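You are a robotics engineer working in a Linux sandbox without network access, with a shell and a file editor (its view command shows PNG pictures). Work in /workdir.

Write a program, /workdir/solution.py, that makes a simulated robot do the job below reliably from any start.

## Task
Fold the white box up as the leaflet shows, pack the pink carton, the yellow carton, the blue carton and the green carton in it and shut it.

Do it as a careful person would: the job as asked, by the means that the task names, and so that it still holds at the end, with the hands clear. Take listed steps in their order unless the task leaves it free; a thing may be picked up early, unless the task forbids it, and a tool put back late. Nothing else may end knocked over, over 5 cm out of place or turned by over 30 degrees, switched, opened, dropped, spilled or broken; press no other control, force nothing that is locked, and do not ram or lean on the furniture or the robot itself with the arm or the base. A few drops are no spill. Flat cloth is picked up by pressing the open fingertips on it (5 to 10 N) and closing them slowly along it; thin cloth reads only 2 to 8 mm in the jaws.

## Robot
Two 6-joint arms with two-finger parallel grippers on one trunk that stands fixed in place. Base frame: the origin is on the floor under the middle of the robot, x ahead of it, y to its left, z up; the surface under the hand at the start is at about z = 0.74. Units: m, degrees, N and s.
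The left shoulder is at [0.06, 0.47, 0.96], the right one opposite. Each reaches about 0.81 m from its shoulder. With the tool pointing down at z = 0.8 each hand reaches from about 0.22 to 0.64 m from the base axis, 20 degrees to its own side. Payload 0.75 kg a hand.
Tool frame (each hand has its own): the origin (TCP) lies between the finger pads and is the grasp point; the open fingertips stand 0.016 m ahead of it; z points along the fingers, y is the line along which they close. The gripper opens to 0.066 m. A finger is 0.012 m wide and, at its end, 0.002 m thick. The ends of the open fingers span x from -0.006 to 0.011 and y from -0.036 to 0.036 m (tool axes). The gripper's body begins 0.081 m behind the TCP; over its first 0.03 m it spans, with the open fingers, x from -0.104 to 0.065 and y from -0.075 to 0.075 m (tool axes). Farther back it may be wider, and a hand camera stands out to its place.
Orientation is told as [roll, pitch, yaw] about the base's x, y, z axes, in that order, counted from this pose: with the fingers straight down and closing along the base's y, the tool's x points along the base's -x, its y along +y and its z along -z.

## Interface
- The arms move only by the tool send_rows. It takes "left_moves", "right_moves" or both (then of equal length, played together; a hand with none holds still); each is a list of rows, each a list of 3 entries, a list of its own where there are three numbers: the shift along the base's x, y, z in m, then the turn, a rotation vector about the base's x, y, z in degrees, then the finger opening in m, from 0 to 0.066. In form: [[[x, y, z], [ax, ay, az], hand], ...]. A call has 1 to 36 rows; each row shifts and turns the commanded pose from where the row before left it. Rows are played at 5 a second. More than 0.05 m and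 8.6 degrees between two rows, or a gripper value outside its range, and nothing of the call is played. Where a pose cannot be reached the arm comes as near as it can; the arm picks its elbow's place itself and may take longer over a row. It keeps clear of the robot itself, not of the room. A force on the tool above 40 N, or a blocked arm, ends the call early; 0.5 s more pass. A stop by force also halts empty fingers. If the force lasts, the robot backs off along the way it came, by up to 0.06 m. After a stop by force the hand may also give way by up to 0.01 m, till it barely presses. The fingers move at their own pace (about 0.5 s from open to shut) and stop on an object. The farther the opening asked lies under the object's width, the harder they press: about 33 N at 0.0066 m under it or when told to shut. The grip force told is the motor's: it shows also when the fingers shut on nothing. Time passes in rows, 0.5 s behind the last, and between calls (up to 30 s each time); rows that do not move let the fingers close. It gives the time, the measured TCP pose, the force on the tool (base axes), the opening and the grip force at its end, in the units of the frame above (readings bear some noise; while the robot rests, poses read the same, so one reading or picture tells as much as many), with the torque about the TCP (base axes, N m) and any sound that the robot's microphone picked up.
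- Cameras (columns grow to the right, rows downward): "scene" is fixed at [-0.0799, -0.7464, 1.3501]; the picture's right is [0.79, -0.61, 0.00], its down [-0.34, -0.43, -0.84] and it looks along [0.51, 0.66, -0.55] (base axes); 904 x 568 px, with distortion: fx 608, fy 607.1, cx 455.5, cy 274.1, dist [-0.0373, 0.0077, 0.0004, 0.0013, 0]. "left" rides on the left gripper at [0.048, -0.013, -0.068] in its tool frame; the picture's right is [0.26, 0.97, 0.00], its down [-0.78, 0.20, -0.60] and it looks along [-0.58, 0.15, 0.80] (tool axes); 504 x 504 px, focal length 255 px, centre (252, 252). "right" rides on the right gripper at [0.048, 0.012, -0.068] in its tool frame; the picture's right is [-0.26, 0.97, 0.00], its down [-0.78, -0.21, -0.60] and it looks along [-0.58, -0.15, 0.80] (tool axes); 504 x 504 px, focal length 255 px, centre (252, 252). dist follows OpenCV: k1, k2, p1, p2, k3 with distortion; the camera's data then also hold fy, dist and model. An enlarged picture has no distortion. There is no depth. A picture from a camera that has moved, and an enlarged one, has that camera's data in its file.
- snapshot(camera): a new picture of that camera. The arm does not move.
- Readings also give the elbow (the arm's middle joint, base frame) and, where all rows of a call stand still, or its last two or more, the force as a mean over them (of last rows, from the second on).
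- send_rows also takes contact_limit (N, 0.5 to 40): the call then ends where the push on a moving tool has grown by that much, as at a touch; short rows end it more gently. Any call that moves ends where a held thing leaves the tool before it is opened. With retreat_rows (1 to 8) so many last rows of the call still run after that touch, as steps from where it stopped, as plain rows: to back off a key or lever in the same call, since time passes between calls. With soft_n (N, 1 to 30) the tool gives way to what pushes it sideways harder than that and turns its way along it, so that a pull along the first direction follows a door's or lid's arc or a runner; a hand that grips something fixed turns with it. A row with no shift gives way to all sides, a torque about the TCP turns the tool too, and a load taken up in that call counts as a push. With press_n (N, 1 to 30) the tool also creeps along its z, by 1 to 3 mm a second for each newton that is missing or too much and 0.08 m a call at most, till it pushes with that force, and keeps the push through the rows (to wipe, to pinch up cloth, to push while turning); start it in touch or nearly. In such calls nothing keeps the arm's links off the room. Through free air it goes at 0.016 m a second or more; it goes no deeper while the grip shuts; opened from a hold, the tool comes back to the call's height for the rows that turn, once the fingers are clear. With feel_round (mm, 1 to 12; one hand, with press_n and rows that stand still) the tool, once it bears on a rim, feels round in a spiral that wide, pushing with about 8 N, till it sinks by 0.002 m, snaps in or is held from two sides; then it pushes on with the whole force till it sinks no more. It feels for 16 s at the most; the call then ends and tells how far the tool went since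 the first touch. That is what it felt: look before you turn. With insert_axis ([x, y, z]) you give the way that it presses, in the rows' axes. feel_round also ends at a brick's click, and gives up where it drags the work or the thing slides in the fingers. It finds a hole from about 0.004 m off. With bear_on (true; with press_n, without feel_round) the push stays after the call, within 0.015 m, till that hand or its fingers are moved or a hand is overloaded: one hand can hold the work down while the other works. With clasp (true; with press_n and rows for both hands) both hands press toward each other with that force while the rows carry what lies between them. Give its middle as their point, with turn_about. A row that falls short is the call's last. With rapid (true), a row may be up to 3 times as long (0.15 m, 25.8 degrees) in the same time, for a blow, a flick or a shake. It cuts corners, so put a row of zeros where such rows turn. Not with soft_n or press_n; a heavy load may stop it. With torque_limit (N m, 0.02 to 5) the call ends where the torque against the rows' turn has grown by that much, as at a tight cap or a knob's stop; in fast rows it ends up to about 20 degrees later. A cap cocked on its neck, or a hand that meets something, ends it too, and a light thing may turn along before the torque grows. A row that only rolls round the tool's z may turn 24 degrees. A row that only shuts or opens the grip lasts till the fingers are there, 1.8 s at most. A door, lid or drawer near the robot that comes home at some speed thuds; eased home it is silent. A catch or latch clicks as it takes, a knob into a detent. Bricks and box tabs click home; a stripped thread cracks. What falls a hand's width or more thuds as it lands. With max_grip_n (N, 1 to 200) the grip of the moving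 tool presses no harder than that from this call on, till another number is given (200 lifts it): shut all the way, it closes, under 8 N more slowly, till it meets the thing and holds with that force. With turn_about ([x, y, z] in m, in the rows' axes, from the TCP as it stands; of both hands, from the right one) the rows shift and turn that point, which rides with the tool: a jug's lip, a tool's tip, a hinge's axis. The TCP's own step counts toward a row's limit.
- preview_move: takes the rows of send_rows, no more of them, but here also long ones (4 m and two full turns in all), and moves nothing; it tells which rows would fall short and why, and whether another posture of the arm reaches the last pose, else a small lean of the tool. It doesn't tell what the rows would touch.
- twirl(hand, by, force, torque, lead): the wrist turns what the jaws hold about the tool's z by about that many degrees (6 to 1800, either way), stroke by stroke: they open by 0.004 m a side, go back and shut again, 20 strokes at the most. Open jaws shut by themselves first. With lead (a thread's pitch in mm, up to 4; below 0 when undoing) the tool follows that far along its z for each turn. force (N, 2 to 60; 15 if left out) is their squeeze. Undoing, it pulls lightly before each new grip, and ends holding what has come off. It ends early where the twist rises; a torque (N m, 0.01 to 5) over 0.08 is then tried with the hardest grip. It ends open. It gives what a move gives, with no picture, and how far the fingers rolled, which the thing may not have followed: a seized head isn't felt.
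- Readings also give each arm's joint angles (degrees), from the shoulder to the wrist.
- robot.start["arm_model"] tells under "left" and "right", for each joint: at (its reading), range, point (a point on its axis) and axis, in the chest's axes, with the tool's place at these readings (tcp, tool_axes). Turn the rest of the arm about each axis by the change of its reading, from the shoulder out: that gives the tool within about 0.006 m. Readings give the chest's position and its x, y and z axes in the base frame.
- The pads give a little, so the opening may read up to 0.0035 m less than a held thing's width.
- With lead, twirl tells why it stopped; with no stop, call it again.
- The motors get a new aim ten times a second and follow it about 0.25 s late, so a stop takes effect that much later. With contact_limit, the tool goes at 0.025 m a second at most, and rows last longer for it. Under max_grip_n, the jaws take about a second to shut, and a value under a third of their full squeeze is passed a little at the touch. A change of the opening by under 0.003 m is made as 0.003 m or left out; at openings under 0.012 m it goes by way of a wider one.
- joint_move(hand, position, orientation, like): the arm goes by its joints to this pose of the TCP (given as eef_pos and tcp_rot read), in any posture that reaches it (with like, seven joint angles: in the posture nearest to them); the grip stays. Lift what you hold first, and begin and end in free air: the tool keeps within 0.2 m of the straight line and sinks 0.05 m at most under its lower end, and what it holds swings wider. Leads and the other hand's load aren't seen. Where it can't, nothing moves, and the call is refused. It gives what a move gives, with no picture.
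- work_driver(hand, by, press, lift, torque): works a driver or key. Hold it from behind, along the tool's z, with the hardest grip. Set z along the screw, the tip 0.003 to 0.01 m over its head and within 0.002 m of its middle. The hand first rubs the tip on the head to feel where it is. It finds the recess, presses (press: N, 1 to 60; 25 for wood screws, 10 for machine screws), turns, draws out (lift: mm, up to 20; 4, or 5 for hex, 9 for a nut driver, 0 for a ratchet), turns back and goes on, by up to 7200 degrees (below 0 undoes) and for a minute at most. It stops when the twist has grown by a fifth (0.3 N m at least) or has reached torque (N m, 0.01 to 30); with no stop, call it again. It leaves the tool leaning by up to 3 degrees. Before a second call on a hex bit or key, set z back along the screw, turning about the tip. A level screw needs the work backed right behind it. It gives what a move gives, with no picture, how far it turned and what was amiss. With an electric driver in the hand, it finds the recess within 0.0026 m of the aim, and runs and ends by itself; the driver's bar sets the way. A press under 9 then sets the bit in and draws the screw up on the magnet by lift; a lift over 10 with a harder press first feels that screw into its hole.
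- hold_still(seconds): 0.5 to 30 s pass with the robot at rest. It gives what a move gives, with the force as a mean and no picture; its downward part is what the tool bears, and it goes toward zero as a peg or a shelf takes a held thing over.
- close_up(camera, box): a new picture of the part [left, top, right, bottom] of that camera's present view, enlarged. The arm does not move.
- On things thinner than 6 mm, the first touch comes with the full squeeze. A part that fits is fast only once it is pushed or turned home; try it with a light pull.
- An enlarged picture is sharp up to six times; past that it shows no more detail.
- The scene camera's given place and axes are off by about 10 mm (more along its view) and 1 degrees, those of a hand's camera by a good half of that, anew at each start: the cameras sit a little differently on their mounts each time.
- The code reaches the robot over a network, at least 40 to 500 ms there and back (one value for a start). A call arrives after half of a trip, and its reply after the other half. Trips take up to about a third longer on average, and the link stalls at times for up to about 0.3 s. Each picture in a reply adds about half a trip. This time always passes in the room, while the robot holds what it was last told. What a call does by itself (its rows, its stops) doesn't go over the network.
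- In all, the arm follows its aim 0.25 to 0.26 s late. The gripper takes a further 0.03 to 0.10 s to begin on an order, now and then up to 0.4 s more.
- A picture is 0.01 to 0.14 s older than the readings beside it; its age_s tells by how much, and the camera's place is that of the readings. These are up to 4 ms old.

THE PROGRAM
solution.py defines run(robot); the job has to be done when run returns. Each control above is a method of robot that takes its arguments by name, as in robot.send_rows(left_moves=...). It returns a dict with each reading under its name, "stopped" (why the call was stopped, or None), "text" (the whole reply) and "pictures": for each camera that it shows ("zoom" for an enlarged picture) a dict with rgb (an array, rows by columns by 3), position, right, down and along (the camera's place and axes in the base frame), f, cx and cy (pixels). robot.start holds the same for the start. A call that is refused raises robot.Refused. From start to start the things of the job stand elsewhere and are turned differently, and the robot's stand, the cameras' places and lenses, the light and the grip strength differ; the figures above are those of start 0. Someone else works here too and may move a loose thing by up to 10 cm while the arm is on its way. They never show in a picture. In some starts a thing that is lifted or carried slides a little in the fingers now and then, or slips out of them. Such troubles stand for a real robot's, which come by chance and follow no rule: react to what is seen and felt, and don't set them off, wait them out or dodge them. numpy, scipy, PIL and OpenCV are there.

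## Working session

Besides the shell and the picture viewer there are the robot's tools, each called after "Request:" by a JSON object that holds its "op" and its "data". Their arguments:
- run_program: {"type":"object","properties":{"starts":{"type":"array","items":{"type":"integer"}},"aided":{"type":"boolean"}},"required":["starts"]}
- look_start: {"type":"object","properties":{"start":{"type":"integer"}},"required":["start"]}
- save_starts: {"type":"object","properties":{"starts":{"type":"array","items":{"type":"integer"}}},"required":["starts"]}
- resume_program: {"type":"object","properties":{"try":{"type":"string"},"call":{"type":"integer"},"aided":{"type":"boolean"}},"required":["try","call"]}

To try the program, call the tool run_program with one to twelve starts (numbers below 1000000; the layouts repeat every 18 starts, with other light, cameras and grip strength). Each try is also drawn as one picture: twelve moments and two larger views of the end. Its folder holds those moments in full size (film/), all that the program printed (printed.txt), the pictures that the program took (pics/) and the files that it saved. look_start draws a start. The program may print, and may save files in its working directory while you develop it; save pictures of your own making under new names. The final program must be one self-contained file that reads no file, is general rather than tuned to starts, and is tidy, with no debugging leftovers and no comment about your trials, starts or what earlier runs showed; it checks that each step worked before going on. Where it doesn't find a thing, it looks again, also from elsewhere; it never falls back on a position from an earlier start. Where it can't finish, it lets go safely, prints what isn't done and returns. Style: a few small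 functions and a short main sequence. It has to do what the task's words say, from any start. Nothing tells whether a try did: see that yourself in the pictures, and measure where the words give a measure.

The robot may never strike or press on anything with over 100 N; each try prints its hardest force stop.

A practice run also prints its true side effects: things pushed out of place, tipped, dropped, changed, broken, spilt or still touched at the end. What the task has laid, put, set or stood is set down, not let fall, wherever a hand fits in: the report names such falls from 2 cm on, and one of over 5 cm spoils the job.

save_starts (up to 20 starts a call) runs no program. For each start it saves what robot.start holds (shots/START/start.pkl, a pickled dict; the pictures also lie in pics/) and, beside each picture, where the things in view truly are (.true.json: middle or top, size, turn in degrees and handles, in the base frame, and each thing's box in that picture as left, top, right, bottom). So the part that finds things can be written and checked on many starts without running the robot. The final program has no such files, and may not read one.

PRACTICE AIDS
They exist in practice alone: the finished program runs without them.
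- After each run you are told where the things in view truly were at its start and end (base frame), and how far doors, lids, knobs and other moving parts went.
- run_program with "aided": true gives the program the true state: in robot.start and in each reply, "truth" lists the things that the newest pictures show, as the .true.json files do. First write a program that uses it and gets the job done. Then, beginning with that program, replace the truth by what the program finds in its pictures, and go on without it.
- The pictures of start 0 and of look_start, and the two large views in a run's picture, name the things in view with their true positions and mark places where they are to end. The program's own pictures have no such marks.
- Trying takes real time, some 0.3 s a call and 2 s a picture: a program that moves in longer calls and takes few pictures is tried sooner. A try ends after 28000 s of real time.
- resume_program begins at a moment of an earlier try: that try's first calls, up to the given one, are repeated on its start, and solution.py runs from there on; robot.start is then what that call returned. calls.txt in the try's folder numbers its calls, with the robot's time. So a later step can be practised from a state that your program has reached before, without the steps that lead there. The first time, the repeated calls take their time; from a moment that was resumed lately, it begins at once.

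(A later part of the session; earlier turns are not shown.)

Request:
{"op": "run_program", "data": {"starts": [15,0,7,12], "aided": true}}

```text
start 15: the program crashed; ended at 11 s after 4 calls; force stops 0; side effects: none; picture: runs/076_start15/film.png
truly, at the start (base frame, m): white box middle [0.394, -0.181, 0.741], turned -177.0 degrees; pink carton middle [0.581, 0.222, 0.76], turned 115.0 degrees; white box inside top [0.394, -0.183, 0.743], turned -177.0 degrees; yellow carton middle [0.499, 0.244, 0.76], turned 105.0 degrees; blue carton middle [0.454, 0.173, 0.76], turned 108.0 degrees; green carton middle [0.372, 0.195, 0.76], turned 118.0 degrees; order board middle [0.486, 0.212, 0.744], turned 111.0 degrees; white box inner wall middle [0.385, -0.014, 0.741], turned to -0.0 degrees (shut 90.0, open 0.0); white box right front ear middle [0.266, -0.08, 0.741], turned to -0.0 degrees (shut 90.0, open 0.0); white box wall top middle [0.387, -0.043, 0.741], turned to -0.0 degrees (shut 90.0, open 0.0); white box front wall middle [0.388, -0.073, 0.741], turned to -0.0 degrees (shut 90.0, open 0.0); white box right side middle [0.271, -0.187, 0.741], turned to 0.0 degrees (shut 90.0, open 0.0); white box right back ear middle [0.277, -0.294, 0.741], turned to 0.0 degrees (shut 90.0, open 0.0); white box left front ear middle [0.511, -0.067, 0.741], turned to -0.0 degrees (shut 90.0, open 0.0); white box back wall middle [0.399, -0.289, 0.741], turned to -0.0 degrees (shut 90.0, open 0.0); white box left side middle [0.517, -0.175, 0.741], turned to 0.0 degrees (shut 90.0, open 0.0)
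truly, at the end (base frame, m): white box middle [0.394, -0.181, 0.741], turned -177.0 degrees; pink carton middle [0.581, 0.222, 0.76], turned 115.0 degrees; white box inside top [0.394, -0.183, 0.743], turned -177.0 degrees; yellow carton middle [0.499, 0.244, 0.76], turned 105.0 degrees; blue carton middle [0.454, 0.173, 0.76], turned 108.0 degrees; green carton middle [0.372, 0.195, 0.76], turned 118.0 degrees; white box front wall middle [0.388, -0.073, 0.741], turned to -0.0 degrees (shut 90.0, open 0.0); white box wall top middle [0.387, -0.043, 0.741], turned to -0.0 degrees (shut 90.0, open 0.0); white box inner wall middle [0.385, -0.014, 0.741], turned to -0.0 degrees (shut 90.0, open 0.0); white box right front ear middle [0.266, -0.08, 0.741], turned to -0.0 degrees (shut 90.0, open 0.0); white box left front ear middle [0.511, -0.067, 0.741], turned to -0.0 degrees (shut 90.0, open 0.0); white box right side middle [0.271, -0.187, 0.741], turned to 0.0 degrees (shut 90.0, open 0.0); white box left side middle [0.517, -0.175, 0.741], turned to 0.0 degrees (shut 90.0, open 0.0); white box back wall middle [0.399, -0.289, 0.741], turned to -0.0 degrees (shut 90.0, open 0.0); white box right back ear middle [0.277, -0.294, 0.741], turned to 0.0 degrees (shut 90.0, open 0.0); white box left back ear middle [0.522, -0.282, 0.741], turned to 0.0 degrees (shut 90.0, open 0.0)
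truly, parts that move: white box inner wall turns from 90 (shut) to 0 (open) degrees: -0 at the start, -0 to -0 on the way, -0 at the end; white box right front ear turns from 90 (shut) to 0 (open) degrees: -0 at the start, -0 to -0 on the way, -0 at the end; white box wall top turns from 90 (shut) to 0 (open) degrees: -0 at the start, -0 to -0 on the way, -0 at the end; white box front wall turns from 90 (shut) to 0 (open) degrees: -0 at the start, -0 to -0 on the way, -0 at the end; white box right side turns from 90 (shut) to 0 (open) degrees: 0 at the start, 0 to 0 on the way, 0 at the end; white box right back ear turns from 90 (shut) to 0 (open) degrees: 0 at the start, 0 to 0 on the way, 0 at the end; white box left front ear turns from 90 (shut) to 0 (open) degrees: -0 at the start, -0 to -0 on the way, -0 at the end; white box back wall turns from 90 (shut) to 0 (open) degrees: -0 at the start, -0 to -0 on the way, -0 at the end
Traceback (most recent call last):
  File "solution.py", line 1621, in run
    survey(cell)
    ~~~~~~^^^^^^
  File "solution.py", line 887, in survey
    views += calibrate(cell, arm)
             ~~~~~~~~~^^^^^^^^^^^
  File "solution.py", line 861, in calibrate
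    if cell.look(arm, 30, 8, moved=False):
       ~~~~~~~~~^^^^^^^^^^^^^^^^^^^^^^^^^
  File "solution.py", line 1675, in _l
    ok=_look(c,arm,*a,**k); k.pop('picture',None)
  File "solution.py", line 721, in look
    self.sight = view = self.view(arm, picture)
                        ~~~~~~~~~^^^^^^^^^^^^^^
  File "solution.py", line 1668, in _v
    if not picture: GOT.update(c.robot.snapshot(camera=arm.hand)); picture=GOT['pictures'][arm.hand]; c.reply['clock']=GOT['clock']
                                                                                                                       ~~~^^^^^^^^^
KeyError: 'clock'

start 0: the program crashed; ended at 10 s after 4 calls; force stops 0; side effects: none; picture: runs/076_start0/film.png
truly, at the start (base frame, m): white box middle [0.432, -0.2, 0.741], turned 156.0 degrees; pink carton middle [0.404, 0.241, 0.76], turned -72.0 degrees; white box inside top [0.431, -0.201, 0.743], turned 156.0 degrees; yellow carton middle [0.482, 0.21, 0.76], turned -82.0 degrees; blue carton middle [0.535, 0.275, 0.76], turned -79.0 degrees; green carton middle [0.614, 0.244, 0.76], turned -69.0 degrees; white box right front ear middle [0.364, -0.051, 0.741], turned to -0.0 degrees (shut 90.0, open 0.0); white box right side middle [0.32, -0.149, 0.741], turned to 0.0 degrees (shut 90.0, open 0.0); order board middle [0.499, 0.24, 0.744], turned -76.0 degrees; white box right back ear middle [0.275, -0.247, 0.741], turned to 0.0 degrees (shut 90.0, open 0.0); white box front wall middle [0.477, -0.101, 0.741], turned to -0.0 degrees (shut 90.0, open 0.0); white box wall top middle [0.489, -0.074, 0.741], turned to -0.0 degrees (shut 90.0, open 0.0); white box inner wall middle [0.501, -0.047, 0.741], turned to -0.0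 degrees (shut 90.0, open 0.0); white box back wall middle [0.387, -0.298, 0.741], turned to -0.0 degrees (shut 90.0, open 0.0); white box right lid wing middle [0.241, -0.349, 0.741], turned to 0.0 degrees (shut 90.0, open 0.0); white box left front ear middle [0.588, -0.153, 0.741], turned to -0.0 degrees (shut 90.0, open 0.0)
truly, at the end (base frame, m): white box middle [0.432, -0.2, 0.741], turned 156.0 degrees; pink carton middle [0.404, 0.241, 0.76], turned -72.0 degrees; white box inside top [0.431, -0.201, 0.743], turned 156.0 degrees; yellow carton middle [0.482, 0.21, 0.76], turned -82.0 degrees; blue carton middle [0.535, 0.275, 0.76], turned -79.0 degrees; green carton middle [0.614, 0.244, 0.76], turned -69.0 degrees; white box front wall middle [0.477, -0.101, 0.741], turned to -0.0 degrees (shut 90.0, open 0.0); white box wall top middle [0.489, -0.074, 0.741], turned to -0.0 degrees (shut 90.0, open 0.0); white box inner wall middle [0.501, -0.047, 0.741], turned to -0.0 degrees (shut 90.0, open 0.0); white box left front ear middle [0.588, -0.153, 0.741], turned to -0.0 degrees (shut 90.0, open 0.0); white box right front ear middle [0.364, -0.051, 0.741], turned to -0.0 degrees (shut 90.0, open 0.0); white box left side middle [0.544, -0.251, 0.741], turned to -0.0 degrees (shut 90.0, open 0.0); white box right side middle [0.32, -0.149, 0.741], turned to 0.0 degrees (shut 90.0, open 0.0); white box back wall middle [0.387, -0.298, 0.741], turned to -0.0 degrees (shut 90.0, open 0.0); white box left back ear middle [0.499, -0.349, 0.741], turned to 0.0 degrees (shut 90.0, open 0.0); white box right back ear middle [0.275, -0.247, 0.741], turned to 0.0 degrees (shut 90.0, open 0.0)
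truly, parts that move: white box right front ear turns from 90 (shut) to 0 (open) degrees: -0 at the start, -0 to -0 on the way, -0 at the end; white box right side turns from 90 (shut) to 0 (open) degrees: 0 at the start, 0 to 0 on the way, 0 at the end; white box right back ear turns from 90 (shut) to 0 (open) degrees: 0 at the start, 0 to 0 on the way, 0 at the end; white box front wall turns from 90 (shut) to 0 (open) degrees: -0 at the start, -0 to -0 on the way, -0 at the end; white box wall top turns from 90 (shut) to 0 (open) degrees: -0 at the start, -0 to -0 on the way, -0 at the end; white box inner wall turns from 90 (shut) to 0 (open) degrees: -0 at the start, -0 to -0 on the way, -0 at the end; white box back wall turns from 90 (shut) to 0 (open) degrees: -0 at the start, -0 to -0 on the way, -0 at the end; white box right lid wing turns from 90 (shut) to 0 (open) degrees: 0 at the start, 0 to 0 on the way, 0 at the end
Traceback (most recent call last):
  File "solution.py", line 1621, in run
    survey(cell)
    ~~~~~~^^^^^^
  File "solution.py", line 887, in survey
    views += calibrate(cell, arm)
             ~~~~~~~~~^^^^^^^^^^^
  File "solution.py", line 861, in calibrate
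    if cell.look(arm, 30, 8, moved=False):
       ~~~~~~~~~^^^^^^^^^^^^^^^^^^^^^^^^^
  File "solution.py", line 1675, in _l
    ok=_look(c,arm,*a,**k); k.pop('picture',None)
  File "solution.py", line 721, in look
    self.sight = view = self.view(arm, picture)
                        ~~~~~~~~~^^^^^^^^^^^^^^
  File "solution.py", line 1668, in _v
    if not picture: GOT.update(c.robot.snapshot(camera=arm.hand)); picture=GOT['pictures'][arm.hand]; c.reply['clock']=GOT['clock']
                                                                                                                       ~~~^^^^^^^^^
KeyError: 'clock'

start 7: the program crashed; ended at 11 s after 4 calls; force stops 0; side effects: none; picture: runs/076_start7/film.png
truly, at the start (base frame, m): white box middle [0.288, -0.178, 0.741], turned -165.0 degrees; pink carton middle [0.294, 0.178, 0.76], turned -41.0 degrees; white box inside top [0.289, -0.18, 0.743], turned -165.0 degrees; yellow carton middle [0.378, 0.19, 0.76], turned -51.0 degrees; blue carton middle [0.391, 0.274, 0.76], turned -48.0 degrees; green carton middle [0.474, 0.286, 0.76], turned -38.0 degrees; white box left front ear middle [0.379, -0.042, 0.741], turned to -0.0 degrees (shut 90.0, open 0.0); white box front wall middle [0.26, -0.073, 0.741], turned to -0.0 degrees (shut 90.0, open 0.0); white box wall top middle [0.253, -0.044, 0.741], turned to -0.0 degrees (shut 90.0, open 0.0); white box left side middle [0.407, -0.146, 0.741], turned to 0.0 degrees (shut 90.0, open 0.0); order board middle [0.377, 0.225, 0.744], turned -45.0 degrees; white box inner wall middle [0.245, -0.016, 0.741], turned to -0.0 degrees (shut 90.0, open 0.0); white box left back ear middle [0.435, -0.25, 0.741], turned to 0.0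 degrees (shut 90.0, open 0.0); white box back wall middle [0.316, -0.283, 0.741], turned to -0.0 degrees (shut 90.0, open 0.0); box leaflet middle [0.582, -0.233, 0.873], turned -90.0 degrees; white box left lid wing middle [0.452, -0.356, 0.741], turned to 0.0 degrees (shut 90.0, open 0.0)
truly, at the end (base frame, m): white box middle [0.288, -0.178, 0.741], turned -165.0 degrees; pink carton middle [0.294, 0.178, 0.76], turned -41.0 degrees; white box inside top [0.289, -0.18, 0.743], turned -165.0 degrees; yellow carton middle [0.378, 0.19, 0.76], turned -51.0 degrees; blue carton middle [0.391, 0.274, 0.76], turned -48.0 degrees; green carton middle [0.474, 0.286, 0.76], turned -38.0 degrees; white box front wall middle [0.26, -0.073, 0.741], turned to -0.0 degrees (shut 90.0, open 0.0); white box wall top middle [0.253, -0.044, 0.741], turned to -0.0 degrees (shut 90.0, open 0.0); white box inner wall middle [0.245, -0.016, 0.741], turned to -0.0 degrees (shut 90.0, open 0.0); white box right front ear middle [0.142, -0.106, 0.741], turned to -0.0 degrees (shut 90.0, open 0.0); white box left front ear middle [0.379, -0.042, 0.741], turned to -0.0 degrees (shut 90.0, open 0.0); white box right side middle [0.169, -0.21, 0.741], turned to 0.0 degrees (shut 90.0, open 0.0); white box left side middle [0.407, -0.146, 0.741], turned to 0.0 degrees (shut 90.0, open 0.0); white box back wall middle [0.316, -0.283, 0.741], turned to -0.0 degrees (shut 90.0, open 0.0); white box right back ear middle [0.197, -0.314, 0.741], turned to 0.0 degrees (shut 90.0, open 0.0); white box left back ear middle [0.435, -0.25, 0.741], turned to 0.0 degrees (shut 90.0, open 0.0)
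truly, parts that move: white box left front ear turns from 90 (shut) to 0 (open) degrees: -0 at the start, -0 to -0 on the way, -0 at the end; white box front wall turns from 90 (shut) to 0 (open) degrees: -0 at the start, -0 to -0 on the way, -0 at the end; white box wall top turns from 90 (shut) to 0 (open) degrees: -0 at the start, -0 to -0 on the way, -0 at the end; white box left side turns from 90 (shut) to 0 (open) degrees: 0 at the start, 0 to 0 on the way, 0 at the end; white box inner wall turns from 90 (shut) to 0 (open) degrees: -0 at the start, -0 to -0 on the way, -0 at the end; white box left back ear turns from 90 (shut) to 0 (open) degrees: 0 at the start, 0 to 0 on the way, 0 at the end; white box back wall turns from 90 (shut) to 0 (open) degrees: -0 at the start, -0 to -0 on the way, -0 at the end; white box left lid wing turns from 90 (shut) to 0 (open) degrees: 0 at the start, 0 to 0 on the way, 0 at the end
Traceback (most recent call last):
  File "solution.py", line 1621, in run
    survey(cell)
    ~~~~~~^^^^^^
  File "solution.py", line 887, in survey
    views += calibrate(cell, arm)
             ~~~~~~~~~^^^^^^^^^^^
  File "solution.py", line 861, in calibrate
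    if cell.look(arm, 30, 8, moved=False):
       ~~~~~~~~~^^^^^^^^^^^^^^^^^^^^^^^^^
  File "solution.py", line 1675, in _l
    ok=_look(c,arm,*a,**k); k.pop('picture',None)
  File "solution.py", line 721, in look
    self.sight = view = self.view(arm, picture)
                        ~~~~~~~~~^^^^^^^^^^^^^^
  File "solution.py", line 1668, in _v
    if not picture: GOT.update(c.robot.snapshot(camera=arm.hand)); picture=GOT['pictures'][arm.hand]; c.reply['clock']=GOT['clock']
                                                                                                                       ~~~^^^^^^^^^
KeyError: 'clock'

start 12: the program crashed; ended at 14 s after 4 calls; force stops 0; side effects: none; picture: runs/076_start12/film.png
truly, at the start (base frame, m): white box middle [0.391, -0.272, 0.741], turned -170.0 degrees; pink carton middle [0.608, 0.052, 0.76], turned 94.0 degrees; white box inside top [0.391, -0.274, 0.743], turned -170.0 degrees; yellow carton middle [0.54, 0.103, 0.76], turned 84.0 degrees; blue carton middle [0.472, 0.053, 0.76], turned 87.0 degrees; green carton middle [0.404, 0.103, 0.76], turned 97.0 degrees; white box right side middle [0.27, -0.294, 0.741], turned to 0.0 degrees (shut 90.0, open 0.0); white box front wall middle [0.372, -0.166, 0.741], turned to -0.0 degrees (shut 90.0, open 0.0); white box wall top middle [0.366, -0.136, 0.741], turned to -0.0 degrees (shut 90.0, open 0.0); white box back wall middle [0.41, -0.379, 0.741], turned to -0.0 degrees (shut 90.0, open 0.0); white box right front ear middle [0.251, -0.188, 0.741], turned to -0.0 degrees (shut 90.0, open 0.0); white box left side middle [0.512, -0.25, 0.741], turned to 0.0 degrees (shut 90.0, open 0.0); white box inner wall middle [0.361,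 -0.107, 0.741], turned to -0.0 degrees (shut 90.0, open 0.0); white box right back ear middle [0.289, -0.4, 0.741], turned to 0.0 degrees (shut 90.0, open 0.0); white box left front ear middle [0.493, -0.144, 0.741], turned to -0.0 degrees (shut 90.0, open 0.0); white box left back ear middle [0.531, -0.356, 0.741], turned to 0.0 degrees (shut 90.0, open 0.0)
truly, at the end (base frame, m): white box middle [0.391, -0.272, 0.741], turned -170.0 degrees; pink carton middle [0.608, 0.052, 0.76], turned 94.0 degrees; white box inside top [0.391, -0.274, 0.743], turned -170.0 degrees; yellow carton middle [0.54, 0.103, 0.76], turned 84.0 degrees; blue carton middle [0.472, 0.053, 0.76], turned 87.0 degrees; green carton middle [0.404, 0.103, 0.76], turned 97.0 degrees; white box lid flap middle [0.446, -0.577, 0.741], turned to 0.0 degrees (shut 90.0, open 0.0); white box lid middle [0.429, -0.48, 0.741], turned to 0.0 degrees (shut 90.0, open 0.0); white box left lid wing middle [0.54, -0.463, 0.741], turned to 0.0 degrees (shut 90.0, open 0.0); white box right lid wing middle [0.319, -0.503, 0.741], turned to 0.0 degrees (shut 90.0, open 0.0); white box back wall middle [0.41, -0.379, 0.741], turned to -0.0 degrees (shut 90.0, open 0.0); white box left back ear middle [0.531, -0.356, 0.741], turned to 0.0 degrees (shut 90.0, open 0.0); white box right back ear middle [0.289, -0.4, 0.741], turned to 0.0 degrees (shut 90.0, open 0.0); box leaflet middle [0.699, -0.369, 0.873], turned -86.0 degrees; white box left side middle [0.512, -0.25, 0.741], turned to 0.0 degrees (shut 90.0, open 0.0); orange t-shirt middle [0.673, -0.852, 0.776], its own corners (two of the hem, then the upper outer ends) [[0.677, -0.931, 0.745], [0.669, -0.859, 0.745], [0.771, -0.803, 0.745], [0.596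, -0.907, 0.745]], the middle of its top edge [0.695, -0.768, 0.749], 21% lying open
truly, parts that move: white box right side turns from 90 (shut) to 0 (open) degrees: 0 at the start, 0 to 0 on the way, 0 at the end; white box front wall turns from 90 (shut) to 0 (open) degrees: -0 at the start, -0 to -0 on the way, -0 at the end; white box wall top turns from 90 (shut) to 0 (open) degrees: -0 at the start, -0 to -0 on the way, -0 at the end; white box back wall turns from 90 (shut) to 0 (open) degrees: -0 at the start, -0 to -0 on the way, -0 at the end; white box right front ear turns from 90 (shut) to 0 (open) degrees: -0 at the start, -0 to -0 on the way, -0 at the end; white box left side turns from 90 (shut) to 0 (open) degrees: 0 at the start, 0 to 0 on the way, 0 at the end; white box inner wall turns from 90 (shut) to 0 (open) degrees: -0 at the start, -0 to -0 on the way, -0 at the end; white box right back ear turns from 90 (shut) to 0 (open) degrees: 0 at the start, 0 to 0 on the way, 0 at the end
Traceback (most recent call last):
  File "solution.py", line 1621, in run
    survey(cell)
    ~~~~~~^^^^^^
  File "solution.py", line 887, in survey
    views += calibrate(cell, arm)
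             ~~~~~~~~~^^^^^^^^^^^
  File "solution.py", line 861, in calibrate
    if cell.look(arm, 30, 8, moved=False):
       ~~~~~~~~~^^^^^^^^^^^^^^^^^^^^^^^^^
  File "solution.py", line 1675, in _l
    ok=_look(c,arm,*a,**k); k.pop('picture',None)
  File "solution.py", line 721, in look
    self.sight = view = self.view(arm, picture)
                        ~~~~~~~~~^^^^^^^^^^^^^^
  File "solution.py", line 1668, in _v
    if not picture: GOT.update(c.robot.snapshot(camera=arm.hand)); picture=GOT['pictures'][arm.hand]; c.reply['clock']=GOT['clock']
                                                                                                                       ~~~^^^^^^^^^
KeyError: 'clock'
```

```bash
cd /workdir; ls; wc -l src/*.py dev/*.py; cat dev/devtools.py; cat dev/go.sh; cat dev/b2.py
```

```text
dev
pics
runs
shots
solution.py
src
src_v1
src_v2
start0
   585 src/a_base.py
   216 src/b_cell.py
   180 src/b_room.py
   177 src/c_fold.py
   199 src/d_walls.py
   121 src/e_pack.py
   112 src/f_lid.py
    39 src/g_main.py
    32 dev/an1.py
    16 dev/an10.py
    12 dev/an11.py
    14 dev/an12.py
    23 dev/an13.py
    21 dev/an14.py
    23 dev/an15.py
    10 dev/an16.py
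    11 dev/an17.py
     6 dev/an18.py
    16 dev/an19.py
    19 dev/an2.py
    34 dev/an20.py
    26 dev/an3.py
    44 dev/an4.py
    43 dev/an5.py
    20 dev/an6.py
    17 dev/an7.py
    18 dev/an8.py
     8 dev/an9.py
    18 dev/b2.py
    13 dev/build.py
    87 dev/devtools.py
    20 dev/e1.py
    16 dev/e10.py
    24 dev/e11.py
    30 dev/e12.py
    24 dev/e13.py
     8 dev/e14.py
     8 dev/e15.py
    18 dev/e16.py
    15 dev/e2.py
    11 dev/e3.py
    21 dev/e4.py
    19 dev/e5.py
    13 dev/e6.py
    12 dev/e7.py
    36 dev/e8.py
    36 dev/e9.py
    21 dev/geo.py
    23 dev/lg.py
   112 dev/lib.py
    71 dev/lib0.py
    15 dev/maps.py
    26 dev/maps2.py
    15 dev/maps3.py
    16 dev/ortho.py
    73 dev/prims.py
    16 dev/reg.py
    39 dev/replay.py
    10 dev/rp32.py
     9 dev/sheet.py
   122 dev/vis.py
     0 dev/x.py
    30 dev/x1.py
    28 dev/x42.py
    29 dev/x47.py
     0 dev/xc.py
     0 dev/xx.py
  3126 total


# ======== development only
import pickle, builtins, time
np.set_printoptions(precision=1, suppress=True, linewidth=170)
_log=open('log.txt','w')
def log(*a):
    builtins.print(*a,file=_log); _log.flush()
def print(*a): log('PRINT',*a); builtins.print(*a)
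TRUTH={}
def note(r):
    for t in r.get('truth',[]) or []: TRUTH[t['name'].replace('white box ','')]=t
def short(n): return ''.join(w[0] for w in n.split())
def true_angles(r=None):
    T={t['name'].replace('white box ',''):t for t in (r or {}).get('truth',[]) or []} if r else TRUTH
    return ' '.join('%s=%.1f'%(short(k),t['now']) for k,t in sorted(T.items()) if 'now' in t and abs(t['now'])>0.15)
def save(c):
    d={k:v for k,v in c.__dict__.items() if k in ('x','covariance','obstacles','table_edge','clicks','memo')}; d['cartons']={k:v and tuple(v) for k,v in c.cartons.items()}
    with open('states.pkl','ab') as f: pickle.dump((c.reply['clock'],d,{h:(tuple(m.camera),zlib.compress(np.packbits(m.clear)),m.misfit) for h,m in c.mounts.items()},[{k:(tuple(v) if k=='last' else v) for k,v in a.__dict__.items()} for a in c.arms]),f)
import zlib
_move,_look,_init,_recover,_view=Cell.move,Cell.look,Cell.__init__,Cell.recover,Cell.view
def _i(c,robot):
    _init(c,robot); note(robot.start)
    if 'SAVED' in globals():
        _,d,m,arms=SAVED; c.__dict__.update(d); c.cartons={k:v and Carton(*v) for k,v in c.cartons.items()}
        c.mounts={h:Mount(Camera(*v[0]),np.unpackbits(np.frombuffer(zlib.decompress(v[1]),np.uint8) if isinstance(v[1],bytes) else v[1]).reshape(504,504)>0,v[2]) for h,v in m.items()}
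        for a,d in zip(c.arms,arms): a.__dict__.update(d); a.last=Pose(*a.last)
def _r(c,arm):
    log('   STOP t%.0f'%c.reply['clock'],(c.reply['stopped'] or '')[:75],[v for k,v in c.reply.items() if 'out of reach' in k],arm.hand[0],arm.pose().p,arm.force)
    _recover(c,arm)
def _m(c,arm,poses,*a,**k):
    ok=_move(c,arm,poses,*a,**k); note(c.reply)
    s=[(k,v) for k,v in c.reply.items() if ('sound' in k or 'heard' in k) and v]
    if s: log('   SOUND t%.0f'%c.reply['clock'],s)
    save(c); return ok
NLOOK=[0]; GOT={}
def _v(c,arm,picture=None):
    GOT.clear()
    if not picture: GOT.update(c.robot.snapshot(camera=arm.hand)); picture=GOT['pictures'][arm.hand]; c.reply['clock']=GOT['clock']
    else: GOT.update(c.robot.start)
    note(GOT); NLOOK[0]+=1; view=_view(c,arm,picture)
    c.dump=dict(x=c.x.copy(),cov=c.covariance.copy(),hand=arm.hand,q=view.q,png=cv2.imencode('.png',view.rgb)[1],mount=(tuple(view.mount.camera),np.packbits(view.mount.clear),view.mount.misfit),other=tuple(c.other(arm).pose()),a=(),k={},truth=GOT.get('truth'),edge=c.table_edge)
    pickle.dump(c.dump,open('look%03d.pkl'%NLOOK[0],'wb'))
    return view
def _l(c,arm,*a,**k):
    ok=_look(c,arm,*a,**k); k.pop('picture',None)
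    view,x,exp,found=c.sight,c.fit.x,c.fit.expected,c.fit.found; t=TRUTH.get('white box')
    err='err %s %.0f'%(x[18:20]-np.array(t['centre'][:2])*1e3,wrap(x[YAW]-t['yaw'])) if t and any(u['name']=='white box' for u in GOT.get('truth') or []) else ''
    log('look%d'%NLOOK[0],arm.hand[0],'t%.0f'%c.reply['clock'],'ok' if ok else 'FAIL','%.2f/%d'%(c.fit.share,len(exp)),x[18:22],err,'|',' '.join('%s=%.0f'%(short(n),v) for n,v in zip(NAMES[1:],x[ANGLES]) if abs(v)>1),'| true',true_angles(GOT))
    im=view.rgb[...,::-1].copy(); cam=view.camera(x); uv=pixels(cam,rim_points(*place_panels(x[CENTRE],x[YAW],x[ANGLES]),slice(None)))
    for i in exp: cv2.circle(im,tuple(np.int32(uv[i]+.5).tolist()),1,(0,200,0) if i in found else (0,0,255),-1)
    cv2.imwrite('look%03d.jpg'%NLOOK[0],im)
    c.dump.update(a=tuple(tuple(v) if isinstance(v,tuple) else v for v in a),k={n:tuple(v) if isinstance(v,tuple) else v for n,v in k.items()},after=x)
    pickle.dump(c.dump,open('look%03d.pkl'%NLOOK[0],'wb'))
    save(c); return ok
Cell.move,Cell.look,Cell.__init__,Cell.recover,Cell.view=_m,_l,_i,_r,_v
def _wrap(name,before,after=None):
    f=globals()[name]
    def g(c,*a,**k):
        log(name.upper(),'t%.0f'%c.reply['clock'],before(c,*a)); r=f(c,*a,**k)
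        return r
    globals()[name]=g
_wrap('slide_box',lambda c,g,p:'%s -> %s %s'%(c.x[PLACE],p,'drag'*int(g.press.any())))
for _n in ('fold_flap','fold_ear','pack'): _wrap(_n,lambda c,n,*a:n)
for _n in ('raise_front_wall','lock_front_wall','shut_lid'): _wrap(_n,lambda c,*a:'')
_room=make_room
def make_room(c,plans):
    key=_room(c,plans); r=room_at(c,c.x[PLACE][None],plans()[key])[0]
    if r<4: log('   TIGHT',key,'%.0f'%r)
    return key
def trace(c,S,tag,name):
    if name in('wall top','inner wall'): name='wall top,inner wall'
    a=S.arm
    log('%-6s t%.0f'%(tag,c.reply['clock']),S.point[::-1][abs(S.point[0])<60] if tag[0]=='P' else '',S.side if tag[0]=='P' else '','o',S.tip(1),'i',S.tip(-1),'l %.1f'%S.lean(),'F',np.array([a.force@S.out,a.force@S.axis,a.force[2]]).round().astype(int),'g %.1f/%.0f'%(a.opening,a.grip))
def scene(c,box=None):
    if 'truth' not in c.robot.start: return ''
    r=c.robot.close_up(camera='scene',box=box) if box else c.robot.snapshot(camera='scene'); note(r); t=TRUTH['white box']
    return '%s %s %s'%(true_angles(r),(np.array(t['centre'])*1e3).round().astype(int),t['yaw'])
def etrace(c,a,name,pose):
    p,R=a.pose()[:2]
    log('ear t%.0f'%c.reply['clock'],'err',p-pose.p,turn_vector(R@pose.R.T),'F',a.force,c.left.force[2],'g %.1f/%.0f'%(a.opening,a.grip),scene(c))
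def peek(c,S,tag,box=None):
    a=S.arm
    log('%-6s t%.0f'%(tag,c.reply['clock']),'o',S.tip(1),'i',S.tip(-1),'l %.0f'%S.lean(),'F',np.array([a.force@S.out,a.force@S.axis,a.force[2]]).round().astype(int),'g %.0f/%.0f'%(a.opening,a.grip),scene(c,box))
def ctrace(c,colour,tag):
    a=c.left; scene(c); t=TRUTH.get(colour+' carton')
    log(tag,'t%.0f'%c.reply['clock'],a.pose().p,a.pose().p-a.goal().p,a.force,'g %.1f/%.0f'%(a.opening,a.grip),t and (np.array(t['centre'])*1e3,t['yaw']))
#!/bin/bash
cd /workdir; cat dev/xc.py dev/x.py > dev/xx.py; python3 dev/b2.py dev/xx.py "$@"
"""b2.py exp.py [run clock] : solution.py = src/*.py + devtools + exp (+ saved state)"""
import sys,pickle,glob
src=''.join(open(f).read() for f in sorted(glob.glob('/workdir/src/*.py')))
if sys.argv[1]!='final':
    src+=open('/workdir/dev/devtools.py').read()
    if len(sys.argv)>2:
        d=glob.glob('/workdir/runs/%03d_*'%int(sys.argv[2].split(':')[0])+(sys.argv[2].split(':')[1] if ':' in sys.argv[2] else ''))[0]; t=float(sys.argv[3]); f=open(d+'/states.pkl','rb'); S=[]
        try:
            while True: S.append(pickle.load(f))
        except EOFError: pass
        st=min(S[::-1],key=lambda x:abs(x[0]-t))
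        import zlib,base64
        src+='import zlib,base64\nSAVED=pickle.loads(zlib.decompress(base64.b64decode(%r)))\n'%base64.b64encode(zlib.compress(pickle.dumps(st)))
        calls=[l.split() for l in open(d+'/calls.txt')]
        print(d.split('/')[-1],'clock',st[0],'call',min(calls,key=lambda l:abs(float(l[1])-st[0]))[:4])
    src+=open(sys.argv[1]).read()
compile(src,'solution.py','exec')
open('/workdir/solution.py','w').write(src)
```

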